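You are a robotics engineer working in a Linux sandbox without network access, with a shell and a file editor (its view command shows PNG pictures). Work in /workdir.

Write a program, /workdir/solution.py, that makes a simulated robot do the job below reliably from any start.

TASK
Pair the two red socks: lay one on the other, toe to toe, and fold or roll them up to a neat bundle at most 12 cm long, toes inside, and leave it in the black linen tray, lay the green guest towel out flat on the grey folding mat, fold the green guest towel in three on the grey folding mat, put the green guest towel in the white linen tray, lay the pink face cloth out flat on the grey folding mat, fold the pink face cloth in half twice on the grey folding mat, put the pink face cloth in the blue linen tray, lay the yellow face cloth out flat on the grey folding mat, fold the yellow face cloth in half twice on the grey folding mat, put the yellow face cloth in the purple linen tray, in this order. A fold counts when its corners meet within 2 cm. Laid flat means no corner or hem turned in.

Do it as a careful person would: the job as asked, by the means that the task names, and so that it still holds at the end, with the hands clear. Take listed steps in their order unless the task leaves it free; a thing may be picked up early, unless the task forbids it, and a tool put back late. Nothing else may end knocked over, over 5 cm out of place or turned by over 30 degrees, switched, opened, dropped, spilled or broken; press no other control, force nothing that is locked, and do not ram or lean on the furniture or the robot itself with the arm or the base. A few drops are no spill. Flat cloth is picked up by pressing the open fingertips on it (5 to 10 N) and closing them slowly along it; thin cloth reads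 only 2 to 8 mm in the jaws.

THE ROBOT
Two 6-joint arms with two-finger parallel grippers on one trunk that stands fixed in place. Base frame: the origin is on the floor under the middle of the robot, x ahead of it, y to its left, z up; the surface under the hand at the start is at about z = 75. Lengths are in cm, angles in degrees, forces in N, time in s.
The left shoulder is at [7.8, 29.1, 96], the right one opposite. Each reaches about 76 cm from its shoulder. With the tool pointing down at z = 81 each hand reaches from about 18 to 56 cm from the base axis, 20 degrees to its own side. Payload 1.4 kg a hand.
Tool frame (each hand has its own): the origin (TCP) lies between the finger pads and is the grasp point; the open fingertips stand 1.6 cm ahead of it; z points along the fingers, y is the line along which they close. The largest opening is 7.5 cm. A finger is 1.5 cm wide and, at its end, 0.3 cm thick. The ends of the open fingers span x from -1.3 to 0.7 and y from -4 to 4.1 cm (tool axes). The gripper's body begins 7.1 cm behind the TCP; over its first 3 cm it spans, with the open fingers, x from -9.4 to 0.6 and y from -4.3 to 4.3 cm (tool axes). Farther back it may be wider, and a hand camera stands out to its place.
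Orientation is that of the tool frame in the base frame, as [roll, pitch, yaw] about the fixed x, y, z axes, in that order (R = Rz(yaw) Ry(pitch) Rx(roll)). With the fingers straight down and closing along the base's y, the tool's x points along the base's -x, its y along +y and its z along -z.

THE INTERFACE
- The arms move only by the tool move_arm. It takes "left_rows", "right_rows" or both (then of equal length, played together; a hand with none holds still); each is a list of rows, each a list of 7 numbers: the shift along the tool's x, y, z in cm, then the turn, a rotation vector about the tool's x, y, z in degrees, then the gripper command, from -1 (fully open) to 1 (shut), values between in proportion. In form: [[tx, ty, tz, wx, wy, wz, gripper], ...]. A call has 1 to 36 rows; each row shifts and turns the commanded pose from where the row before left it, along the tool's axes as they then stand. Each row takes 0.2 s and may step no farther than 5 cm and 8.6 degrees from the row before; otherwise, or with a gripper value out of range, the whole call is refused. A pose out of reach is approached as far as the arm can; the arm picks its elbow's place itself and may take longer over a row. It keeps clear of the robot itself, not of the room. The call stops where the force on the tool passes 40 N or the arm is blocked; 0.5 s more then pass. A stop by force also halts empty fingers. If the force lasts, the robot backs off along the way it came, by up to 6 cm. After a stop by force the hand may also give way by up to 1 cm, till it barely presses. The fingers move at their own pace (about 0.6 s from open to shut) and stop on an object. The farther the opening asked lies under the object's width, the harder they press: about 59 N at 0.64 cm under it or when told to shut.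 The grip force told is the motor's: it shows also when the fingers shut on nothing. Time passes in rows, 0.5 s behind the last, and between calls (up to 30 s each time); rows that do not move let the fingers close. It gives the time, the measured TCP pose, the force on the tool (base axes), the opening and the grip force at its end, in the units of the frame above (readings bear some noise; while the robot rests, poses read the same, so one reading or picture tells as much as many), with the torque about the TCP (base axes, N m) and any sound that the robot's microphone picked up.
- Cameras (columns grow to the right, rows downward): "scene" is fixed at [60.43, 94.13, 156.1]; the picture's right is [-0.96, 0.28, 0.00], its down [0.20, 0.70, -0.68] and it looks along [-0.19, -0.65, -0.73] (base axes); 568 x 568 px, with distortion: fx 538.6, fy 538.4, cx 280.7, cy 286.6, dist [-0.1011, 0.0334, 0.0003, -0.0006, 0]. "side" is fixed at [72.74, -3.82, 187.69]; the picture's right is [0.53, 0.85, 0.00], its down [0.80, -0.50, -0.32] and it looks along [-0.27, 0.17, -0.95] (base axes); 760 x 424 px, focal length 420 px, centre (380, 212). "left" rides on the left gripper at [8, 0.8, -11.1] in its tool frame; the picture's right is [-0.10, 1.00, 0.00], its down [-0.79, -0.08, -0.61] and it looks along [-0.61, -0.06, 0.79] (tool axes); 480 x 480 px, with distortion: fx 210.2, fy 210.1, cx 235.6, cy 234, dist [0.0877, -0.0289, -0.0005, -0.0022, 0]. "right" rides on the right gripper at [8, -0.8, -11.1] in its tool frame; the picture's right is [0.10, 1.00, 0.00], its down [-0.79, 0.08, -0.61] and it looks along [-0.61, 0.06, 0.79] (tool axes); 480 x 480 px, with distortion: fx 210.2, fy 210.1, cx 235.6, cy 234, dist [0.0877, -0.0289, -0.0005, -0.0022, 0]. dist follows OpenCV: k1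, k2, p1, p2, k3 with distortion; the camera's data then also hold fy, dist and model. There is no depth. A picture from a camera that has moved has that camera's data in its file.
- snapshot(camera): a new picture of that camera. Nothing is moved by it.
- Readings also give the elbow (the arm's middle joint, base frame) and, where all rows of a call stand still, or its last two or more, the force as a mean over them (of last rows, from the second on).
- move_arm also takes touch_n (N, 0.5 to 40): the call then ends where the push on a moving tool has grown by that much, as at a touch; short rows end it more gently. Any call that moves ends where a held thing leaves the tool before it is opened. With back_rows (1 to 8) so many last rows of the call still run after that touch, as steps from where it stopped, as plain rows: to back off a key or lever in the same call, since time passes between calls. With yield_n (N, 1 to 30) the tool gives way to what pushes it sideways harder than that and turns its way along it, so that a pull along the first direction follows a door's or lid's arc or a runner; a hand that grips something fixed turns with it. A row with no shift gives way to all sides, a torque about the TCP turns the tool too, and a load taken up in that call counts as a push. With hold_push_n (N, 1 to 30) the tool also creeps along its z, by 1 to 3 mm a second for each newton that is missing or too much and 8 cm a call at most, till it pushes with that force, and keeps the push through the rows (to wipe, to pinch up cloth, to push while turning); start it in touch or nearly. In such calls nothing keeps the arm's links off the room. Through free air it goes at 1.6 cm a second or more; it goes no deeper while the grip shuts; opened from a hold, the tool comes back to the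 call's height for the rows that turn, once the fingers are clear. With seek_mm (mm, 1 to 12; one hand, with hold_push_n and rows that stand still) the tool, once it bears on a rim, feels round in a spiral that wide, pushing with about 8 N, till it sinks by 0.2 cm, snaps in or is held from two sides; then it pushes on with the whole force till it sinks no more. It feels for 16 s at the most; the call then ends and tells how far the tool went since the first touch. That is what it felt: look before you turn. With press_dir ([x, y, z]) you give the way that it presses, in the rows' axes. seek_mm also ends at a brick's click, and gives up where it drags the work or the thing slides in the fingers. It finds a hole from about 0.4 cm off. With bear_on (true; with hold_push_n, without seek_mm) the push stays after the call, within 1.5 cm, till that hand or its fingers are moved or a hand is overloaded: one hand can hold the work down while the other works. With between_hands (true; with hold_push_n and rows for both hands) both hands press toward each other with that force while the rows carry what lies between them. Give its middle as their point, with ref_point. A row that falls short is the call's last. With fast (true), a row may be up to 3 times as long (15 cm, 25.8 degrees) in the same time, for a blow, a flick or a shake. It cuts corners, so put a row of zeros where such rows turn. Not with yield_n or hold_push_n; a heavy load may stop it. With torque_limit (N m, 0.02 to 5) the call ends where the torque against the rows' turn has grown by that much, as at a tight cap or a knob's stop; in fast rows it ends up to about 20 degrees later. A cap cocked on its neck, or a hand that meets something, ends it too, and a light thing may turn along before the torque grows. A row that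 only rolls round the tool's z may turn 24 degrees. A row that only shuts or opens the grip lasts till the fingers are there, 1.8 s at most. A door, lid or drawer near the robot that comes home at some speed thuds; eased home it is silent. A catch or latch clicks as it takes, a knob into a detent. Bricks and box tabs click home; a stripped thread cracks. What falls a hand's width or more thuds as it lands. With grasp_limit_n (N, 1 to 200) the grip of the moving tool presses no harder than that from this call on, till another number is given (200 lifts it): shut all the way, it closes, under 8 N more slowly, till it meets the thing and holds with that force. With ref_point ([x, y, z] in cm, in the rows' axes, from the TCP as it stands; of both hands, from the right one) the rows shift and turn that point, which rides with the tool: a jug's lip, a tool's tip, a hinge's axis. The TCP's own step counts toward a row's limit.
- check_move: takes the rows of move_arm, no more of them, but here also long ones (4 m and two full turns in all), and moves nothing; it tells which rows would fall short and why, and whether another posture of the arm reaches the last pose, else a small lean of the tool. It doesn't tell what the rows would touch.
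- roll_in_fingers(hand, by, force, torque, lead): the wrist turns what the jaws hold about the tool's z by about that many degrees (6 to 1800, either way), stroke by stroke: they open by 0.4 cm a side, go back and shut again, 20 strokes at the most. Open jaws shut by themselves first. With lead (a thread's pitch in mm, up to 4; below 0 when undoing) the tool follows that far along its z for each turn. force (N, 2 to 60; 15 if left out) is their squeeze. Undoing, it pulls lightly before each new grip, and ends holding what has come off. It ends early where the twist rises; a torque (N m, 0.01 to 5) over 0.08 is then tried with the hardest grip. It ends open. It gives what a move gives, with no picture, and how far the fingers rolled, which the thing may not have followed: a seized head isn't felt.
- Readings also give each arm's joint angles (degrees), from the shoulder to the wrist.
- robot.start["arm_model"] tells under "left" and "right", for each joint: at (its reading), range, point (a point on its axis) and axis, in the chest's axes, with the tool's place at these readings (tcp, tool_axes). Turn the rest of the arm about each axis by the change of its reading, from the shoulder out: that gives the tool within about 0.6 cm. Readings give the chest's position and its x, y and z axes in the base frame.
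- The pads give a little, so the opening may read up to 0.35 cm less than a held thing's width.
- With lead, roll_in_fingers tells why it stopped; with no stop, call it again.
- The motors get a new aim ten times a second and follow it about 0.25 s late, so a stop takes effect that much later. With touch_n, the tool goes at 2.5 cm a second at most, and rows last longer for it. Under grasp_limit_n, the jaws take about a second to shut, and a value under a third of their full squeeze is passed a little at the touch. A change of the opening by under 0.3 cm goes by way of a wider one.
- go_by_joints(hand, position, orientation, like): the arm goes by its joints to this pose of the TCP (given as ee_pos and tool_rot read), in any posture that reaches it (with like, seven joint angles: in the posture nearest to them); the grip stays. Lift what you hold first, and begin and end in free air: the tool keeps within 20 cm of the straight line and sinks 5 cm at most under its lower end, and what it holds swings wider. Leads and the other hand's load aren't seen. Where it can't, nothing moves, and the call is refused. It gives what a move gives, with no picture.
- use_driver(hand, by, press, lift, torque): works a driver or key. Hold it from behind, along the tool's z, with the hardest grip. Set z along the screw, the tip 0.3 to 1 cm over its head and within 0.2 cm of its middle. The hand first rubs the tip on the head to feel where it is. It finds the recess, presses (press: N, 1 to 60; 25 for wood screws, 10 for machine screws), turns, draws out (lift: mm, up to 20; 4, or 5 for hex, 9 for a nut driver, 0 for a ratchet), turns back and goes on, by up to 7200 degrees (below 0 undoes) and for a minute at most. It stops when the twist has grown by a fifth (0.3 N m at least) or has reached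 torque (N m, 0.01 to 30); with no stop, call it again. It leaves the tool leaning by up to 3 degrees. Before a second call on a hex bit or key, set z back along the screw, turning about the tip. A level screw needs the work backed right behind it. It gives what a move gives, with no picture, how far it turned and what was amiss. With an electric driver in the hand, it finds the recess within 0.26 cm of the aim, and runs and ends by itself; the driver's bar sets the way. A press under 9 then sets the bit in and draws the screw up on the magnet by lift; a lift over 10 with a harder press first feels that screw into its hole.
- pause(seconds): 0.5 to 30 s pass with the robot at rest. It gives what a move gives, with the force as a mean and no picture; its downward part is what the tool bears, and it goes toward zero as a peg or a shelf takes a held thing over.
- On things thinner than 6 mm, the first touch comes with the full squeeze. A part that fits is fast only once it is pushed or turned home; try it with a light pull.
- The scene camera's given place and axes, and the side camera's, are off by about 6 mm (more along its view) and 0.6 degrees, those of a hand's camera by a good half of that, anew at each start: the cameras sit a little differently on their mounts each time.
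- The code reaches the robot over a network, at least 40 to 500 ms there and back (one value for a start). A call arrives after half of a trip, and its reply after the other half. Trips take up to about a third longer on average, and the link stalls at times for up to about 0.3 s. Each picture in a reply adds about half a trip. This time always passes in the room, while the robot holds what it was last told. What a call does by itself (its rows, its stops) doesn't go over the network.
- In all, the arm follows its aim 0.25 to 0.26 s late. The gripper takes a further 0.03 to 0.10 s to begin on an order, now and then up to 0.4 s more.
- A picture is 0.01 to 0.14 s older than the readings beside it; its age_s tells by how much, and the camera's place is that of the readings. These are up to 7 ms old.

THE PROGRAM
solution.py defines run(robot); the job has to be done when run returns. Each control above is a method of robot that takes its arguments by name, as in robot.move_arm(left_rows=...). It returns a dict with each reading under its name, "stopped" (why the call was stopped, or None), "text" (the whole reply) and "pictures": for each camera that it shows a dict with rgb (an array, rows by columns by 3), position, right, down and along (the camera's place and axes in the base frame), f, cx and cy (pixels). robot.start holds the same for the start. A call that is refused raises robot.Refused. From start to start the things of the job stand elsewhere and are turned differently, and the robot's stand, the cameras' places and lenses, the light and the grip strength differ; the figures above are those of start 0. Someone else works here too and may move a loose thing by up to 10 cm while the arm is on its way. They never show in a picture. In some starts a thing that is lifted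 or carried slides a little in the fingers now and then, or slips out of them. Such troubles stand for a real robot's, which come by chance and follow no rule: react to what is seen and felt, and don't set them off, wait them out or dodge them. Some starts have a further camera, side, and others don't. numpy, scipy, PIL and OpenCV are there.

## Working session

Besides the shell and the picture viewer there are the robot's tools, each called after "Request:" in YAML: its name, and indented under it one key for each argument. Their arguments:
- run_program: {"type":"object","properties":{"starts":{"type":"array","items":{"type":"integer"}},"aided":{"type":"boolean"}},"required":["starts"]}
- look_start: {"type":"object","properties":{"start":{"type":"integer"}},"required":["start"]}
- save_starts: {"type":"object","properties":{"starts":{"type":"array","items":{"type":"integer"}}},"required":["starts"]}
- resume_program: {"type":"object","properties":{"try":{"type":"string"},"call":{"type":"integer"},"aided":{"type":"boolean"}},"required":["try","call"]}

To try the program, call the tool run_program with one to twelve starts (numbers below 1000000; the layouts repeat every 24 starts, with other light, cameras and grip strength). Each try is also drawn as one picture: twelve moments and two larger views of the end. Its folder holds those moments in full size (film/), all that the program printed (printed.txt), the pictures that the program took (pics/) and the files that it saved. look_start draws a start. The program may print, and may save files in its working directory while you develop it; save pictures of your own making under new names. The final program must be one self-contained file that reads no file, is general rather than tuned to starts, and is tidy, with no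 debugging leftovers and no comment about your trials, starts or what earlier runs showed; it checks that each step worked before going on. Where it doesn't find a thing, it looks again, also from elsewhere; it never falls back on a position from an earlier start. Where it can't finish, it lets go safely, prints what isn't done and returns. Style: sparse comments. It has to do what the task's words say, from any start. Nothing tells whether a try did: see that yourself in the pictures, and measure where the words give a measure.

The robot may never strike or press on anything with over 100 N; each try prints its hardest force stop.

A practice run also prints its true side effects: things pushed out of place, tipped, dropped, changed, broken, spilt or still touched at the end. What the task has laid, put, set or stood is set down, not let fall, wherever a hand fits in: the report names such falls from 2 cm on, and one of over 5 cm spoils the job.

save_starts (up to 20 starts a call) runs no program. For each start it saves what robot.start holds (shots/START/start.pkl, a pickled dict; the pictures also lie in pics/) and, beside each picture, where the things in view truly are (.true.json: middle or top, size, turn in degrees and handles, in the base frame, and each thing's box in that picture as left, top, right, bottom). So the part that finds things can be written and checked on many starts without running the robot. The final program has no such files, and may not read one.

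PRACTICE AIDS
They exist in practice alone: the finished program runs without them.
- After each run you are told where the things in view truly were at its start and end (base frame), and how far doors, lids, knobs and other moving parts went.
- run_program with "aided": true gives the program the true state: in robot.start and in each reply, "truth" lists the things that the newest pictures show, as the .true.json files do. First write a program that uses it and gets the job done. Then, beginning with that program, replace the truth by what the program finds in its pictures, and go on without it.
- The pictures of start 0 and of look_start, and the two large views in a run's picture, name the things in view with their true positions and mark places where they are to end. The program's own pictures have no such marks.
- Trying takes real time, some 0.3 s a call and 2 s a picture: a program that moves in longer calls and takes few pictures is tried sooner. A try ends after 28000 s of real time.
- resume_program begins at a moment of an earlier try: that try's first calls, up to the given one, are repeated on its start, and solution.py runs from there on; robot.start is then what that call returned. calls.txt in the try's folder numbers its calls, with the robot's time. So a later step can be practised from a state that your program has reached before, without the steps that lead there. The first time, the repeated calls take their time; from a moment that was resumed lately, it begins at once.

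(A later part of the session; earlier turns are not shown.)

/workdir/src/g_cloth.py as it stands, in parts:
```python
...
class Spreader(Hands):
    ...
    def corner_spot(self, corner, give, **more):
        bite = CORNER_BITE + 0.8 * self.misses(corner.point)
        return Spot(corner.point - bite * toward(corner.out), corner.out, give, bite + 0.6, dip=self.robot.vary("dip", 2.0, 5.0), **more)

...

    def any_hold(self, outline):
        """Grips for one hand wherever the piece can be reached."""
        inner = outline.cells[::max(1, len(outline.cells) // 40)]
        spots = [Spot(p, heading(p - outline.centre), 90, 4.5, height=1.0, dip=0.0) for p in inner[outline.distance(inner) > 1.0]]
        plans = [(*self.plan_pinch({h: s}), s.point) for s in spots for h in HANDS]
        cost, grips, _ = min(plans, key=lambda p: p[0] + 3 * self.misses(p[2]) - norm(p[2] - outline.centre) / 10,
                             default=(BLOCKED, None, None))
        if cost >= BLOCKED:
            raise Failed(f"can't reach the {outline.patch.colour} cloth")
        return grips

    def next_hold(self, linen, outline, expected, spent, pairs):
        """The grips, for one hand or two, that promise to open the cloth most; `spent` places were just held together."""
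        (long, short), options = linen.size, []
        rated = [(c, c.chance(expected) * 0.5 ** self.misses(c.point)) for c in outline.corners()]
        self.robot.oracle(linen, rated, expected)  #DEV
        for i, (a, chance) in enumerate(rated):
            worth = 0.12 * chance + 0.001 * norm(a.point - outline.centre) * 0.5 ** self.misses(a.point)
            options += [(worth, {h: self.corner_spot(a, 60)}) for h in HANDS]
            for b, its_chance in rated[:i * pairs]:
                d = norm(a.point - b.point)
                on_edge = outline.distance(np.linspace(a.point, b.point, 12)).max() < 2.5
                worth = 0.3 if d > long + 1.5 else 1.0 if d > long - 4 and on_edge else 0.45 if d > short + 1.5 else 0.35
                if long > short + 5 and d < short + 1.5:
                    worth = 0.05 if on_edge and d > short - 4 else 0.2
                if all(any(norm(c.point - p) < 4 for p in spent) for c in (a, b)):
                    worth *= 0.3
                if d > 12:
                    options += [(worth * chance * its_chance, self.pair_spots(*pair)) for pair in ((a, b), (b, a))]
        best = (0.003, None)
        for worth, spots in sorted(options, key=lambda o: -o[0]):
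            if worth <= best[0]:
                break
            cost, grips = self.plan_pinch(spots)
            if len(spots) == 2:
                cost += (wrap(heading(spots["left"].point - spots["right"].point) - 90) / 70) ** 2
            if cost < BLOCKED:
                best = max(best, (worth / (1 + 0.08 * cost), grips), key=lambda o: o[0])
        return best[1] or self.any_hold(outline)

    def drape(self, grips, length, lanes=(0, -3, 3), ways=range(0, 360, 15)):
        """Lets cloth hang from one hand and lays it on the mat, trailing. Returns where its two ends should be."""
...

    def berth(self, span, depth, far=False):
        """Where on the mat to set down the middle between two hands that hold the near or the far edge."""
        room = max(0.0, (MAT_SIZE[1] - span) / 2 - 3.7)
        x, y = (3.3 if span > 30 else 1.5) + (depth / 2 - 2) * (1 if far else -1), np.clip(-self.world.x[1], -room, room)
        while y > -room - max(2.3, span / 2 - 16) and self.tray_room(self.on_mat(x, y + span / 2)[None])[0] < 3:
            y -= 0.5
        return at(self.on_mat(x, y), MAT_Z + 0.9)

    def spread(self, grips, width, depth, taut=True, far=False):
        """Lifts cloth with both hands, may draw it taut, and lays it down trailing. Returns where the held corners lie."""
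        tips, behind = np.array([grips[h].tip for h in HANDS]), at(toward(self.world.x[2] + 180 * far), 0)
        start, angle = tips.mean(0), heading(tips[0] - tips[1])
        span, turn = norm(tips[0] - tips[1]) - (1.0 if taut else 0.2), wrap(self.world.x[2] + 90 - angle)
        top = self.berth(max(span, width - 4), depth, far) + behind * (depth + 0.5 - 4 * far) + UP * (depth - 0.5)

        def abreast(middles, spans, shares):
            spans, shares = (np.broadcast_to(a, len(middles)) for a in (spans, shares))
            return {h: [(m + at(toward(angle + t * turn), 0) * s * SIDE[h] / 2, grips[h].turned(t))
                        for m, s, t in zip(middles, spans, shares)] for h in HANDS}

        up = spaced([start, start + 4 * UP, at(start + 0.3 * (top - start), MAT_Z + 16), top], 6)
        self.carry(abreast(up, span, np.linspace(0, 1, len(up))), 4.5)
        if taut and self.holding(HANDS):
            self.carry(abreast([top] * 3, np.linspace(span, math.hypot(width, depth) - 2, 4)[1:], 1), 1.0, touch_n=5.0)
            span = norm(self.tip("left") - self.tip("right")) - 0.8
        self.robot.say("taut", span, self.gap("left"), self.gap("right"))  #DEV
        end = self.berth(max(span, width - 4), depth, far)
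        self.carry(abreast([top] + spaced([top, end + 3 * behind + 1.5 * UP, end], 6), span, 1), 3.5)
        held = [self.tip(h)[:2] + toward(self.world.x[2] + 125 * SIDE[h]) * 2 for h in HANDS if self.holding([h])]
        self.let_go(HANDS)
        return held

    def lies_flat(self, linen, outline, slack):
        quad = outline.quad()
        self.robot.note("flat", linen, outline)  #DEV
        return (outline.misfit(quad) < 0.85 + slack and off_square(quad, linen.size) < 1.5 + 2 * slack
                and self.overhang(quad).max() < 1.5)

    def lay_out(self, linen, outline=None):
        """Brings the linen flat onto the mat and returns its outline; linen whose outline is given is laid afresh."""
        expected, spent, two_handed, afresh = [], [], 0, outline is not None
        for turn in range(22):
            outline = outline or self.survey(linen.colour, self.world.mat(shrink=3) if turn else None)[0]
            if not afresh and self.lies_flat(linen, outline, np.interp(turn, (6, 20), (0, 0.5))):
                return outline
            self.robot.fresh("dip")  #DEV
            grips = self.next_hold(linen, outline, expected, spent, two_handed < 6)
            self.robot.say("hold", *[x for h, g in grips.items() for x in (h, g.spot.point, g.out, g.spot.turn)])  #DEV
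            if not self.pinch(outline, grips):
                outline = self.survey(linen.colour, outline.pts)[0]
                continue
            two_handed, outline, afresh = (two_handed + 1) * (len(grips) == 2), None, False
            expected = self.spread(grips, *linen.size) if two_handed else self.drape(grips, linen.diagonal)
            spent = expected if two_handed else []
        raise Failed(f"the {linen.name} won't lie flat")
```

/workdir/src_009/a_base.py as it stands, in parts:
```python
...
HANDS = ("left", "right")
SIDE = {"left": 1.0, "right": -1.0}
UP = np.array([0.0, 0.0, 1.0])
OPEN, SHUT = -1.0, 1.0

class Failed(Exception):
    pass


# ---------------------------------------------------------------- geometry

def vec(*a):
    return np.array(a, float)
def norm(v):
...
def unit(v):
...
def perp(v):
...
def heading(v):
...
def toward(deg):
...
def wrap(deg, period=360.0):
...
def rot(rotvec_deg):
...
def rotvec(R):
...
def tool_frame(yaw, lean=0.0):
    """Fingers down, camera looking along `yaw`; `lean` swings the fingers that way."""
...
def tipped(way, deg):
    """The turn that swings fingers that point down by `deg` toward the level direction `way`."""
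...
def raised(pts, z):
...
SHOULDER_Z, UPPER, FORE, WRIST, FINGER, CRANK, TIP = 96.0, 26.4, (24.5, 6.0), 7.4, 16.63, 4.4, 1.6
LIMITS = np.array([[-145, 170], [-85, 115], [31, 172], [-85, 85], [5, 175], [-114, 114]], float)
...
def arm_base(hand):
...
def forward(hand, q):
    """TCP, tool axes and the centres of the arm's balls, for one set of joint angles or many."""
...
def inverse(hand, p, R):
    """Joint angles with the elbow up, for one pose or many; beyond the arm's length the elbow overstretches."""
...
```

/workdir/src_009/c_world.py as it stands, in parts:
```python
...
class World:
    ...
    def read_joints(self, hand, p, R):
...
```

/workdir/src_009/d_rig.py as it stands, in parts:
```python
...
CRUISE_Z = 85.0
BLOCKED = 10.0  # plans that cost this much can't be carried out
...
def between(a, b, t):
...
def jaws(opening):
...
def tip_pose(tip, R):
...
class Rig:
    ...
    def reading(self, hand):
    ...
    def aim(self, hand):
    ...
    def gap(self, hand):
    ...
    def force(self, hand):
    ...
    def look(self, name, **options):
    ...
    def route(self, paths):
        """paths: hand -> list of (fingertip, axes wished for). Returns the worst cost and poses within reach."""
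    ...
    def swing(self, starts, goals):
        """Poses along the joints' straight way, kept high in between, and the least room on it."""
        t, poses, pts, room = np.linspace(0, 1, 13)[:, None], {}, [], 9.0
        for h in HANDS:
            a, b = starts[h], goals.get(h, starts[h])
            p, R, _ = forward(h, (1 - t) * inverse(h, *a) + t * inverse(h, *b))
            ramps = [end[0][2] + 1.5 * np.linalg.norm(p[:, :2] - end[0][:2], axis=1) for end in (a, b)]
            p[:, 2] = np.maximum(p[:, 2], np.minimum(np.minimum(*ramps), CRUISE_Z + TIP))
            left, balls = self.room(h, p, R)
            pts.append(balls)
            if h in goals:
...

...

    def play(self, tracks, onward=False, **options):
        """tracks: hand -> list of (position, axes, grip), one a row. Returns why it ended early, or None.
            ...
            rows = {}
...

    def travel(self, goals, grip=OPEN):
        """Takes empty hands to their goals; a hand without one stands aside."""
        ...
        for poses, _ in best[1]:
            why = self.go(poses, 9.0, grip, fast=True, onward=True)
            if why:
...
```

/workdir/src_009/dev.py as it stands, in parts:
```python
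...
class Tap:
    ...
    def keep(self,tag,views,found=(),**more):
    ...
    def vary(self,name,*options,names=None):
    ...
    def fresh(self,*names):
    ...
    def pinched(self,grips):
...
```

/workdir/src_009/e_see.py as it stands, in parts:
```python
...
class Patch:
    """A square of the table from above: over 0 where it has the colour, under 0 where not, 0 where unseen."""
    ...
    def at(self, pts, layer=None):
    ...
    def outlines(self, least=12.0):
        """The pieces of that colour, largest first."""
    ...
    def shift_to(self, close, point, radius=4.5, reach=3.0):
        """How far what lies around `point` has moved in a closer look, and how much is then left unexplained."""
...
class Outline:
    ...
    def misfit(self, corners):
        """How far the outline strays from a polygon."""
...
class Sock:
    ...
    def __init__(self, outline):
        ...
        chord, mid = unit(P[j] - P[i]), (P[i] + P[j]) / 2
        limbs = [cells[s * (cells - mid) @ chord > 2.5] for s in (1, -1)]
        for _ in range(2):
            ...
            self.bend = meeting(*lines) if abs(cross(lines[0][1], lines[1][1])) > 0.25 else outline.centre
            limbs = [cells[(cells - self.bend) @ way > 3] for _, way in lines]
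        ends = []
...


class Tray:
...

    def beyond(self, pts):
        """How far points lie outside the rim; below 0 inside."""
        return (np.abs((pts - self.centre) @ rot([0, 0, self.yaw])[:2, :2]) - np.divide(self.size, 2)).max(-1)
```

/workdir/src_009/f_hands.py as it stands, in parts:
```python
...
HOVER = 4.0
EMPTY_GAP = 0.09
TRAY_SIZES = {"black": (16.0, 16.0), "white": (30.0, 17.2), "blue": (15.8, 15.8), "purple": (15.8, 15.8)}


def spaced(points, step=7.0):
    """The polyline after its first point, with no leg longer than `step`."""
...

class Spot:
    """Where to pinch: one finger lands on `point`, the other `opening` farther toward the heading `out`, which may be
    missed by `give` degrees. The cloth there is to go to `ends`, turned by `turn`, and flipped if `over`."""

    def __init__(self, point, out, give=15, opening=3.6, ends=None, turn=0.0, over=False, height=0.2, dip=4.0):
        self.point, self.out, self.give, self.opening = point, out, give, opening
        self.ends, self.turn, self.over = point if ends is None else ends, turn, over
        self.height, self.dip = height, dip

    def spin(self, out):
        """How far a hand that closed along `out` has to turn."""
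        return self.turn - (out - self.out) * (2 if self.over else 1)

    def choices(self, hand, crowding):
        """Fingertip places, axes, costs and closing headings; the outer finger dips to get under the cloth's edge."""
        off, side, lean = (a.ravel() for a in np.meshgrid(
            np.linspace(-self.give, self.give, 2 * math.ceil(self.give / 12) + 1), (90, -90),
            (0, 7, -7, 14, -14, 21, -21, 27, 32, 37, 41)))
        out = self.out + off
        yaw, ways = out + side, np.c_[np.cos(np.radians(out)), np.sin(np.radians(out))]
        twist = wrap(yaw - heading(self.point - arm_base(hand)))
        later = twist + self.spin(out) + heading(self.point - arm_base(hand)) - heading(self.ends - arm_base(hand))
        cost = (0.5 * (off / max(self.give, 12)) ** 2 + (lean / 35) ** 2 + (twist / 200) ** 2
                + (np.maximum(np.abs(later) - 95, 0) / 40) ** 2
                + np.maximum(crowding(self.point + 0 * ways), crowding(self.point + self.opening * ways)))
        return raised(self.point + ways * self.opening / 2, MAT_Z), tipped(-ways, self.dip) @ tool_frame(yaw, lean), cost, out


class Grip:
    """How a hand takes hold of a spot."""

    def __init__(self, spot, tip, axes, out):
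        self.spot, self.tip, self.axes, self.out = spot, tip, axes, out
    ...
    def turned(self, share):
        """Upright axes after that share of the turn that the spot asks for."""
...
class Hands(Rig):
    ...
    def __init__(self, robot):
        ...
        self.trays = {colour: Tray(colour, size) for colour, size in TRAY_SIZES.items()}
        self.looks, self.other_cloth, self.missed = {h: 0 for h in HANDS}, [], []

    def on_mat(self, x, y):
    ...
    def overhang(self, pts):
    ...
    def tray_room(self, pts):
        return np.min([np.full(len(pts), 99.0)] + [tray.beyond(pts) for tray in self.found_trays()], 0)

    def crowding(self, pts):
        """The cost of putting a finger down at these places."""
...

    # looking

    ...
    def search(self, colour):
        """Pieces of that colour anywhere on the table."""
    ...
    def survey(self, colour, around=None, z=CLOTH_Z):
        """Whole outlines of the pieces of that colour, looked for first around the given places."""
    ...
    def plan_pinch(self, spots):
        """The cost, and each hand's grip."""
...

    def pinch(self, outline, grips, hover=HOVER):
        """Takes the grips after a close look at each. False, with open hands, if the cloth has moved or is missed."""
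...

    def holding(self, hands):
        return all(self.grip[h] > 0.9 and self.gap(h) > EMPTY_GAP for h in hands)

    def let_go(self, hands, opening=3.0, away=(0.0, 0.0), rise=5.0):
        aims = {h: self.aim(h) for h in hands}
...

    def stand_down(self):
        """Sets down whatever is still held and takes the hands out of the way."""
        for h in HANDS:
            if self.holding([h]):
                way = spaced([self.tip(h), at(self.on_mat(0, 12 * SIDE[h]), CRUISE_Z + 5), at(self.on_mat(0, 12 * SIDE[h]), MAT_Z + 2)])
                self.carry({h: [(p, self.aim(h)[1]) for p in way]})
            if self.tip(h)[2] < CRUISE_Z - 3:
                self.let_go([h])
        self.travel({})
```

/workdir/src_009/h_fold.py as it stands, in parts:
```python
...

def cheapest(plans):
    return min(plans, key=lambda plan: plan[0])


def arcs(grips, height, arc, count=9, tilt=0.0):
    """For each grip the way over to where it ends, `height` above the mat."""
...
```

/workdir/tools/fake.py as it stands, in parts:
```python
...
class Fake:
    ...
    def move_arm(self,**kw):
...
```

View /workdir/view/a.png

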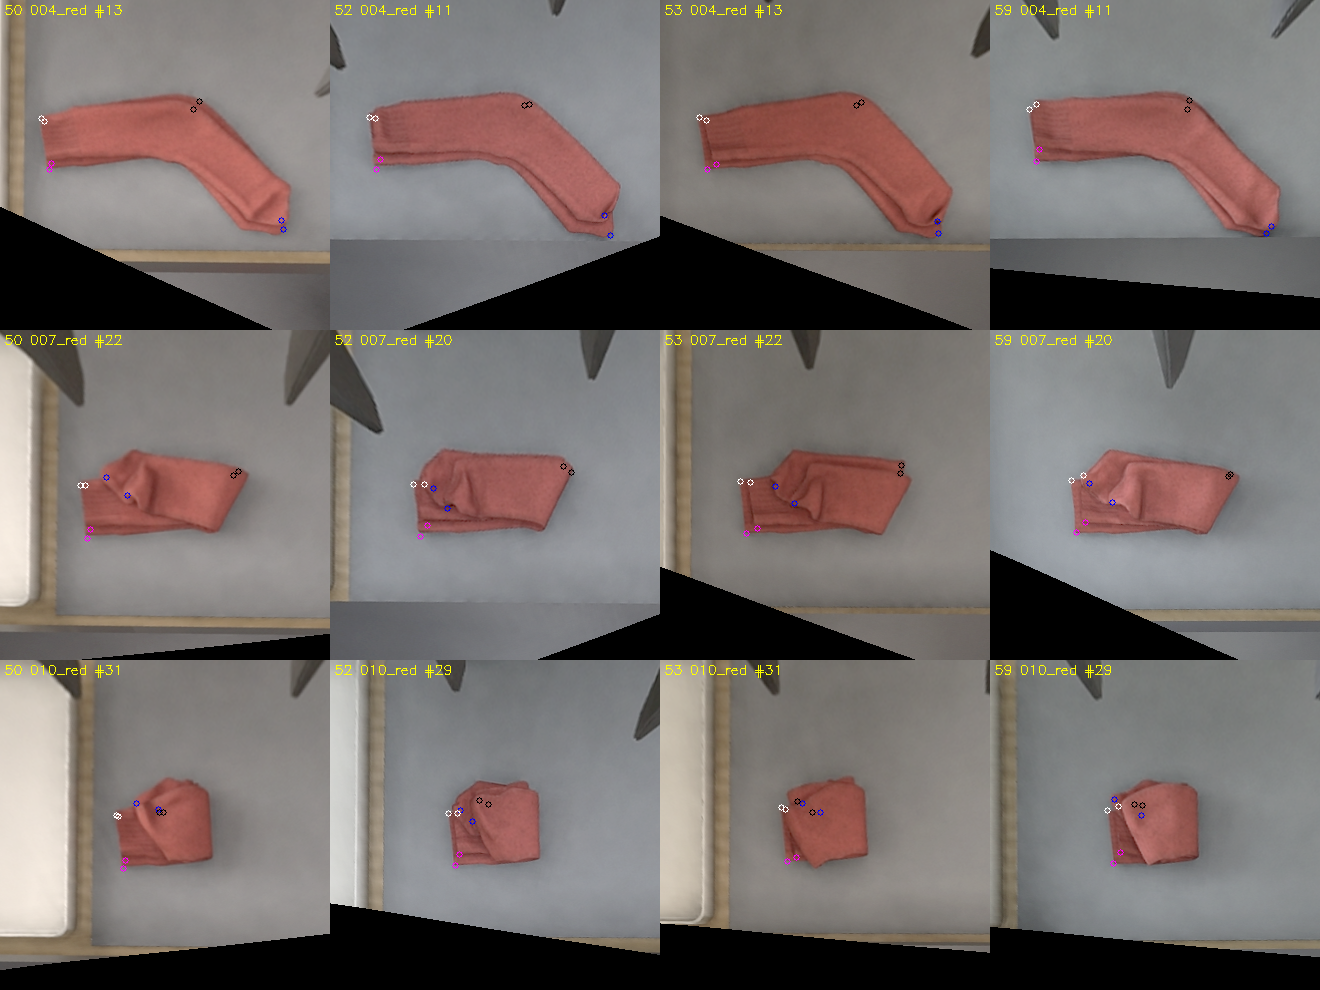

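```bash
cd /workdir; python3 - <<'E'
import re
def sub(f,*pairs):
    s=open('src/'+f).read()
    for a,b in zip(pairs[::2],pairs[1::2]):
        assert s.count(a)==1,(f,a,s.count(a)); s=s.replace(a,b)
    open('src/'+f,'w').write(s)
def cut(f,a,b,new):
    s=open('src/'+f).read(); i=s.index(a); j=s.index(b,i) if b else len(s); open('src/'+f,'w').write(s[:i]+new+s[j:])
open('tools/ed.py','w').write('''def sub(f,*pairs):
    s=open('/workdir/src/'+f).read()
    for a,b in zip(pairs[::2],pairs[1::2]):
        assert s.count(a)==1,(f,a,s.count(a)); s=s.replace(a,b)
    open('/workdir/src/'+f,'w').write(s)
def cut(f,a,b,new):
    s=open('/workdir/src/'+f).read(); i=s.index(a); j=s.index(b,i) if b else len(s); open('/workdir/src/'+f,'w').write(s[:i]+new+s[j:])
''')
sub('a_base.py','''class Failed(Exception):
    pass
''','''class Failed(Exception):
    """The job can't be finished."""


class Upset(Exception):
    """The piece didn't come out as it should and has to be begun again."""
''')
sub('d_rig.py','''            p, R, _ = forward(h, (1 - t) * inverse(h, *a) + t * inverse(h, *b))''',
'''            q = (1 - t) * inverse(h, *a) + t * inverse(h, *b)
            q[1:-1] = np.clip(q[1:-1], *LIMITS.T)
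            p, R, _ = forward(h, q)''',
'''            why = self.go(poses, 9.0, grip, fast=True, onward=True)''','''            why = self.go(poses, 4.4, OPEN, ease=True, onward=3)''',
'def travel(self, goals, grip=OPEN):','def travel(self, goals):')
cut('d_rig.py','    def play(','    def travel(','''    def play(self, tracks, onward=0, **options):
        """tracks: hand -> list of (position, axes, grip), one a row. Returns why it ended early, or None.
        Up to `onward` times it goes on past a row that falls short or the loss of what a hand held."""
        count, first = max(len(t) for t in tracks.values()), 0
        while first < count:
            rows = {}
            for h, track in tracks.items():
                p, R = self.command[h]
                rows[h + "_rows"] = []
                for i in range(first, min(first + 36, count)):
                    *pose, g = track[min(i, len(track) - 1)]
                    p2, R2, _ = forward(h, self.world.read_joints(h, *pose))
                    shift, turn = R.T @ (p2 - p), rotvec(R.T @ R2)
                    share = 1 / max(1.0, norm(shift) / 4.95, norm(turn) / 8.5)
                    shift, turn = shift * share * (norm(shift) > 0.02), turn * share * (norm(turn) > 0.05)
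                    rows[h + "_rows"].append([float(v) for v in (*shift, *turn, g)])
                    p, R = p + R @ shift, R @ rot(turn)
                self.command[h], self.grip[h] = (p, R), g
            self.now = self.robot.move_arm(**rows, **options)
            why = self.now["stopped"] or next((s for s in self.now["text"].split("\\n") if "out of reach" in s), None)
            if not why:
                first += 36
                continue
            for h in tracks:
                self.command[h] = self.reading(h)
            row = re.search(r"row (\\d+)", why)
            if not (onward and row and ("out of reach" in why or "left the tool" in why)):
                return why
            first, onward = first + max(1, int(row.group(1))), onward - 1
        return None

    def go(self, poses, step, grip=None, ease=False, **options):
        """Straight through each hand's list of poses, at `step` cm a row at most; the hands pass theirs together."""
        ways = {h: [self.aim(h)] + p for h, p in poses.items()}
        legs = np.max([[max(norm(b[0] - a[0]) / step, norm(rotvec(a[1].T @ b[1])) / 7.8,
                            np.abs(wrap(inverse(h, *b) - inverse(h, *a)))[:3].max() / 8, 1e-3)
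                        for a, b in zip(way, way[1:])] for h, way in ways.items()], 0)
        clock = np.r_[0, np.cumsum(legs)]
        marks = np.linspace(0, clock[-1], math.ceil(clock[-1]) + 1)[1:]
        if ease:
            marks = np.r_[marks[:-1], clock[-1] - marks[0] * vec(0.35, 0, 0)]
        stops = np.interp(marks, clock, np.arange(len(clock)) * (1 - 1e-9))
        return self.play({h: [(*between(way[int(s)], way[int(s) + 1], s % 1), self.grip[h] if grip is None else grip)
                              for s in stops] for h, way in ways.items()}, **options)

    def carry(self, paths, step=3.5, **options):
        """paths: hand -> list of (fingertip, axes wished for)."""
        why = self.go(self.route(paths)[1], step, onward=4, **options)
        if why and "as much as was asked" not in why:
            raise Upset(why)

''')
sub('e_see.py','limbs = [cells[s * (cells - mid) @ chord > 2.5] for s in (1, -1)]','''
        def beyond(point, way):
            t = (cells - point) @ way
            return cells[t > min(2.8, np.quantile(t, 0.8))]

        limbs = [beyond(mid, s * chord) for s in (1, -1)]'''.replace('\n','@@',1).replace('@@','\n',1).lstrip(' '),
'limbs = [cells[(cells - self.bend) @ way > 3] for _, way in lines]','limbs = [beyond(self.bend, way) for _, way in lines]')
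s=open('src/e_see.py').read().replace('        \n        def beyond','\n        def beyond'); open('src/e_see.py','w').write(s)

cut('f_hands.py','class Spot:','class Grip:','''class Spot:
    """Where to pinch: one finger lands on `point`, on so many layers, the other `opening` farther toward the heading
    `out`, which may be missed by `give` degrees. The cloth there is to go to `ends`, turned by `turn`, and flipped if
    `over`. The outer finger dips by `dip` degrees, to get under the cloth's edge."""

    def __init__(self, point, out, give, opening, layers=1, dip=4.0, ends=None, turn=0.0, over=False):
        self.point, self.out, self.give, self.opening, self.dip = point, out, give, opening, dip
        self.ends, self.turn, self.over = point if ends is None else ends, turn, over
        self.gap, self.drop = opening / math.cos(math.radians(dip)), opening / 2 * math.tan(math.radians(dip))
        self.height = max(self.drop, 0.45 * layers - 0.1 - self.drop)

    def spin(self, out):
        """How far a hand that closed along `out` has to turn."""
        return self.turn - (out - self.out) * (2 if self.over else 1)

    def choices(self, hand, crowding):
        """Fingertip places, axes, costs and closing headings."""
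        off, side, lean = (a.ravel() for a in np.meshgrid(
            np.linspace(-self.give, self.give, 2 * math.ceil(self.give / 12) + 1), (90, -90),
            (0, 7, -7, 14, -14, 21, -21, 27, 32, 37, 41)))
        out = self.out + off
        yaw, ways = out + side, np.c_[np.cos(np.radians(out)), np.sin(np.radians(out))]
        tips, Rs = raised(self.point + ways * self.opening / 2, MAT_Z + self.height), tipped(-ways, self.dip) @ tool_frame(yaw, lean)
        fingers = np.concatenate([(FINGER_EDGES + (0, self.gap / 2, 0)) * (1, s, 1) for s in (1, -1)])
        twist = wrap(yaw - heading(self.point - arm_base(hand)))
        later = twist + self.spin(out) + heading(self.point - arm_base(hand)) - heading(self.ends - arm_base(hand))
        cost = (0.5 * (off / max(self.give, 12)) ** 2 + (lean / 35) ** 2 + (twist / 200) ** 2
                + (np.maximum(np.abs(later) - 95, 0) / 40) ** 2 + crowding((tips[:, None] + fingers @ Rs.swapaxes(1, 2))[..., :2]))
        return tips, Rs, cost, out


''')
sub('f_hands.py','EMPTY_GAP = 0.09\n','''EMPTY_GAP = 0.09
FINGER_EDGES = np.array([(0.7, 0.3, 0), (-1.3, 0.3, 0), (0.7, 1.1, -2.7), (-2.6, 1.1, -2.7)])  # at its tip and at a rim's height
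''',
'self.looks, self.other_cloth, self.missed = {h: 0 for h in HANDS}, [], []','self.looks, self.other_cloth, self.missed, self.doubts = {h: 0 for h in HANDS}, [], [], 0',
'np.min([np.full(len(pts), 99.0)] +','np.min([np.full(pts.shape[:-1], 99.0)] +')
cut('f_hands.py','    def crowding(','    # looking','''    def crowding(self, fingers):
        """The cost of putting fingers down, for many sets of points on them."""
        room = self.tray_room(fingers)
        cost = BLOCKED * ((room.min(1) < 0.6) & (room.max(1) > -1.1))
        for patch in self.other_cloth:
            cost = cost + 8.0 * (patch.at(fingers, cv2.dilate(patch.value, np.ones((5, 5)))) > 0.3).any(1)
        return cost

''')
cut('f_hands.py','    def pinch(','    def holding(','''    def reach_down(self, outline, grips, hover):
        """Sets the open fingers down after a close look at each spot. False if the cloth has moved or they are stopped."""
        if self.travel({h: tip_pose(g.tip + hover * UP, g.axes) for h, g in grips.items()}):
            self.missed += [g.spot.point for g in grips.values()]
            return False
        downs, patch = {}, outline.patch
        for h, g in grips.items():
            close = Patch([self.look(h, own=False)], patch.colour, g.tip[:2], 8, patch.z)
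            shift, off = patch.shift_to(close, g.tip[:2])
            self.robot.keep("close", close.views); self.robot.say("close", h, shift, off, "yaw/lean", g.yaw, math.degrees(math.acos(min(1, -g.axes[2, 2]))))  #DEV
            if off > 0.15 or norm(shift) > 2.7:
                shift, self.doubts = 0 * shift, self.doubts + 1
                if self.doubts < 3:
                    return False
            self.command[h], g.ends = self.reading(h), g.spot.ends + shift * g.spot.over
            downs[h] = [(*tip_pose(g.tip + at(shift, hover * t), g.axes), jaws(g.spot.gap)) for t in (0.75, 0.47, 0.2, 0)]
        self.doubts = 0
        if self.play(downs):
            self.missed += [g.spot.point for g in grips.values()]
            self.let_go(grips)
            return False
        self.robot.say("down", *[x for h in grips for x in (self.tip(h), self.force(h))])  #DEV
        return True

    def bear_down(self, tracks, push, **options):
        """Plays tracks that press on the cloth, and notes where that has left the hands."""
        why = self.play(tracks, hold_push_n=push, **options)
        for h in tracks:
            p = self.reading(h)[0]
            self.command[h] = at((p + self.command[h][0]) / 2, p[2] - 0.4), self.command[h][1]
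        return why

    def pinch(self, outline, grips, hover=HOVER):
        """Takes the grips; the outer finger sweeps the edge up against the inner one. False, with open hands, if missed."""
        if not self.reach_down(outline, grips, hover):
            return False
        tracks, shares = {}, np.r_[0, 0, 0, 0, np.linspace(0.2, 1, 5), 1, 1, 1]
        for h, g in grips.items():
            (p, R), grip = self.aim(h), self.grip[h]
            anchor = self.robot.vary("anchor", 0.0, 0.6, 1.0, 1.3) if g.spot.dip > 6 else self.robot.vary("anchor1", 0.0, 0.8) * (g.spot.dip > 0)
            sweep = at(-toward(g.out) * anchor * g.spot.opening / 2, -g.spot.drop)
            tracks[h] = [(p + sweep * a, R, grip + (SHUT - grip) * b) for a, b in zip(shares[1:], shares)]
        why = self.bear_down(tracks, self.robot.vary("push", 4.0, 7.0), grasp_limit_n=self.robot.vary("squeeze", 8.0, 14.0))
        for h, g in grips.items():
            g.tip = self.tip(h)
        self.robot.pinched(grips)  #DEV
        if not why and self.holding(grips):
            self.missed = []
            return True
        self.missed += [g.spot.point for h, g in grips.items() if why or not self.holding([h])]
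        self.let_go(grips)
        return False

    def stroke(self, outline, point, shift, layers, push, across=None, opening=2.0):
        """Presses both fingertips on the top layer and slides it by `shift`."""
        across = perp(unit(shift)) if across is None else across
        spot = Spot(point - across * opening / 2, heading(across), 24, opening, layers, 0.0)
        cost, grips = cheapest([self.plan_pinch({h: spot}) for h in HANDS])
        if cost < BLOCKED and self.reach_down(outline, grips, HOVER + 1):
            steps = np.r_[0, 0, np.linspace(0, 1, 2 + math.ceil(norm(shift) / 0.4)), 1]
            self.bear_down({h: [(self.aim(h)[0] + at(shift, 0) * t, self.aim(h)[1], self.grip[h]) for t in steps] for h in grips}, push)
            self.robot.say("stroked", *[x for h in grips for x in (self.tip(h), self.force(h))])  #DEV
            self.let_go(grips, 0.0)

''')
cut('f_hands.py','    def let_go(','    def stand_down(','''    def let_go(self, hands, opening=3.0, away=None, rise=5.0):
        """Opens the fingers, draws each hand `away` level with the cloth, and lifts it."""
        paths, grips = {}, {}
        for h in hands:
            (p, R), shift = self.aim(h), away[h] if away else vec(0, 0)
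            paths[h] = [(p + TIP * R[:, 2] + at(shift * a, rise * b), R) for a, b in ((0.5, 0), (1, 0.06), (1, 0.3), (1, 0.65), (1, 1))]
            grips[h] = min(self.grip[h], jaws(opening + self.gap(h) * (self.grip[h] > 0.9)))
        ways = self.route(paths)[1]
        self.play({h: [(*pose, grips[h]) for pose in [self.aim(h)] * 2 + ways[h]] for h in hands}, onward=2)

''')
cut('f_hands.py','    def stand_down(',None,'''    def stand_down(self):
        """Sets down whatever is still held and takes the hands out of the way."""
        for h in HANDS:
            if self.holding([h]):
                tip, place = self.tip(h), self.on_mat(0, 12 * SIDE[h])
                way = [tip, at(tip, max(tip[2], CRUISE_Z)), at(place, CRUISE_Z), at(place, MAT_Z + 3)]
                way = way if self.overhang(tip[:2]) > 0 else [tip, at(tip, MAT_Z + 3)]
                self.go(self.route({h: [(p, self.aim(h)[1]) for p in spaced(way)]})[1], 2.0, onward=4)
            if self.grip[h] > 0.9 or self.tip(h)[2] < CRUISE_Z - 5:
                self.let_go([h], 7.0)
        self.travel({})
''')
sub('f_hands.py','''class Spot:''','''def cheapest(plans):
    return min(plans, key=lambda plan: plan[0])


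class Spot:''')

sub('g_cloth.py','give, bite + 0.6, dip=self.robot.vary("dip", 2.0, 5.0), **more)','give, bite + 0.6, **more)',
'90, 4.5, height=1.0, dip=0.0)','90, 4.5, 2, 0.0)',
'(worth / (1 + 0.08 * cost), grips)','(worth / (1 + 0.08 * cost + (cost / 5) ** 4), grips)',
'''y + span / 2)[None])[0] < 3:
            y -= 0.5''','''y + span / 2)) < 5.3:
            y -= 0.25''',
'max(2.3, span / 2 - 16)','1.7')
cut('g_cloth.py','    def spread(','    def lies_flat(','''    def abreast(self, grips, middles, spans, shares=1):
        """Paths for two hands, by the points between them, their distance and the share of the turn made."""
        angle = heading(grips["left"].tip - grips["right"].tip)
        turn, (spans, shares) = wrap(self.world.x[2] + 90 - angle), (np.broadcast_to(a, len(middles)) for a in (spans, shares))
        return {h: [(m + at(toward(angle + t * turn), 0) * s * SIDE[h] / 2, grips[h].turned(t))
                    for m, s, t in zip(middles, spans, shares)] for h in HANDS}

    def hoist(self, grips, top, span):
        """Lifts cloth with both hands till it hangs across the robot's front."""
        start = (grips["left"].tip + grips["right"].tip) / 2
        up = spaced([start, start + 4 * UP, at(start + 0.3 * (top - start), MAT_Z + 16), top], 6)
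        self.carry(self.abreast(grips, up, span, np.linspace(0, 1, len(up))), 4.0)

    def spread(self, grips, width, depth):
        """Lifts cloth by two corners, draws it taut and lays it down trailing. Returns where those corners lie."""
        span, behind = norm(grips["left"].tip - grips["right"].tip) - 1.0, at(toward(self.world.x[2]), 0)
        top = self.berth(max(span, width - 4), depth) + behind * (depth + 0.5) + UP * (depth - 0.5)
        self.hoist(grips, top, span)
        if self.holding(HANDS):
            self.carry(self.abreast(grips, [top] * 3, np.linspace(span, math.hypot(width, depth) - 2, 4)[1:]), 1.0, touch_n=5.0)
            span = norm(self.tip("left") - self.tip("right")) - 0.8
        self.robot.say("taut", span, self.gap("left"), self.gap("right"))  #DEV
        span = min(span, MAT_SIZE[1] - 6.5)
        end = self.berth(max(span, width - 4), depth)
        self.carry(self.abreast(grips, [top] + spaced([top, end + 3 * behind + 1.5 * UP, end], 6), span))
        held = [self.tip(h)[:2] + toward(self.world.x[2] + 125 * SIDE[h]) * 2 for h in HANDS if self.holding([h])]
        self.let_go(HANDS, 2.4, {h: toward(self.world.x[2] + 145 * SIDE[h]) * self.robot.vary("comb", 0.0, 2.6) for h in HANDS})
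        return held

    def clear_mat(self):
        """Moves aside other linen that has strayed onto the mat. False if there is none."""
        for patch in self.other_cloth:
            for piece in patch.outlines(30):
                if (self.overhang(piece.cells) < -1).sum() * patch.cell ** 2 > 12:
                    piece = self.survey(patch.colour, piece.pts)[0]
                    place = min((self.on_mat(*p) for p in ((0, -34), (27, -20), (27, 6))), key=lambda p: norm(p - piece.centre))
                    grips = self.any_hold(piece, place)
                    self.robot.say("clear", patch.colour, piece.centre, place)  #DEV
                    if self.pinch(piece, grips):
                        (h, grip), = grips.items()
                        way = spaced([grip.tip, grip.tip + 24 * UP, at(place, MAT_Z + 24), at(place, MAT_Z + 5)])
                        self.carry({h: [(p, grip.turned(0)) for p in way]})
                        self.let_go(grips)
                    return True
        return False

''')
sub('g_cloth.py','''    def berth(self, span, depth, far=False):
        """Where on the mat to set down the middle between two hands that hold the near or the far edge."""''','''    def berth(self, span, depth):
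        """Where on the mat to set down the middle between two hands that hold the near edge."""''',
'(3.3 if span > 30 else 1.5) + (depth / 2 - 2) * (1 if far else -1)','(5.3 if span > 30 else 4.0) - depth / 2',
'def any_hold(self, outline):','def any_hold(self, outline, bound_for=None):',
'''        plans = [(*self.plan_pinch({h: s}), s.point) for s in spots for h in HANDS]''','''        hands = [h for h in HANDS if bound_for is None or norm(bound_for - arm_base(h)) < 62] or HANDS
        plans = [(*self.plan_pinch({h: s}), s.point) for s in spots for h in hands]''',
'outline.misfit(quad) < 0.85 + slack','outline.misfit(quad) < 0.98 + slack')
cut('g_cloth.py','    def lay_out(',None,'''    def lay_out(self, linen, afresh):
        """Brings the linen flat onto the mat, `afresh` even if it seems to lie so, and returns its outline."""
        expected, spent, two_handed, around = [], [], 0, self.world.mat(shrink=3) if afresh else None
        for turn in range(30):
            outline = self.survey(linen.colour, around)[0]
            around = outline.pts
            if turn % 4 < 2 and self.overhang(outline.centre) < 0 and self.clear_mat():
                continue
            if not afresh and self.lies_flat(linen, outline, np.interp(turn, (6, 24), (0, 0.5))):
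                return outline
            self.robot.fresh()  #DEV
            grips = self.next_hold(linen, outline, expected, spent, two_handed < 4 + 4 * (outline.area > 0.88 * np.prod(linen.size)))
            self.robot.say("hold", *[x for h, g in grips.items() for x in (h, g.spot.point, g.out, g.spot.turn)])  #DEV
            if self.pinch(outline, grips):
                two_handed, afresh, around = (two_handed + 1) * (len(grips) == 2), False, self.world.mat(shrink=3)
                expected = self.spread(grips, *linen.size) if two_handed else self.drape(grips, linen.diagonal)
                spent = expected if two_handed else []
        raise Failed(f"the {linen.name} won't lie flat")
''')
E
grep -n "def beyond" -B4 -A6 src/e_see.py | head -30; grep -n hold_still src/[a-j]_*.py
```

```text
180-        span = np.linalg.norm(P[:, None] - P, axis=-1)
181-        i, j = np.unravel_index(span.argmax(), span.shape)
182-        chord, mid = unit(P[j] - P[i]), (P[i] + P[j]) / 2
183-
184:        def beyond(point, way):
185-            t = (cells - point) @ way
186-            return cells[t > min(2.8, np.quantile(t, 0.8))]
187-
188-        limbs = [beyond(mid, s * chord) for s in (1, -1)]
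189-        for _ in range(2):
190-            lines = [line_through(limb) for limb in limbs]
--
221-
222-    def corners(self, grow=0.0):
223-        return rectangle(self.centre, self.yaw, np.add(self.size, 2 * grow))
224-
225:    def beyond(self, pts):
226-        """How far points lie outside the rim; below 0 inside."""
227-        return (np.abs((pts - self.centre) @ rot([0, 0, self.yaw])[:2, :2]) - np.divide(self.size, 2)).max(-1)
```

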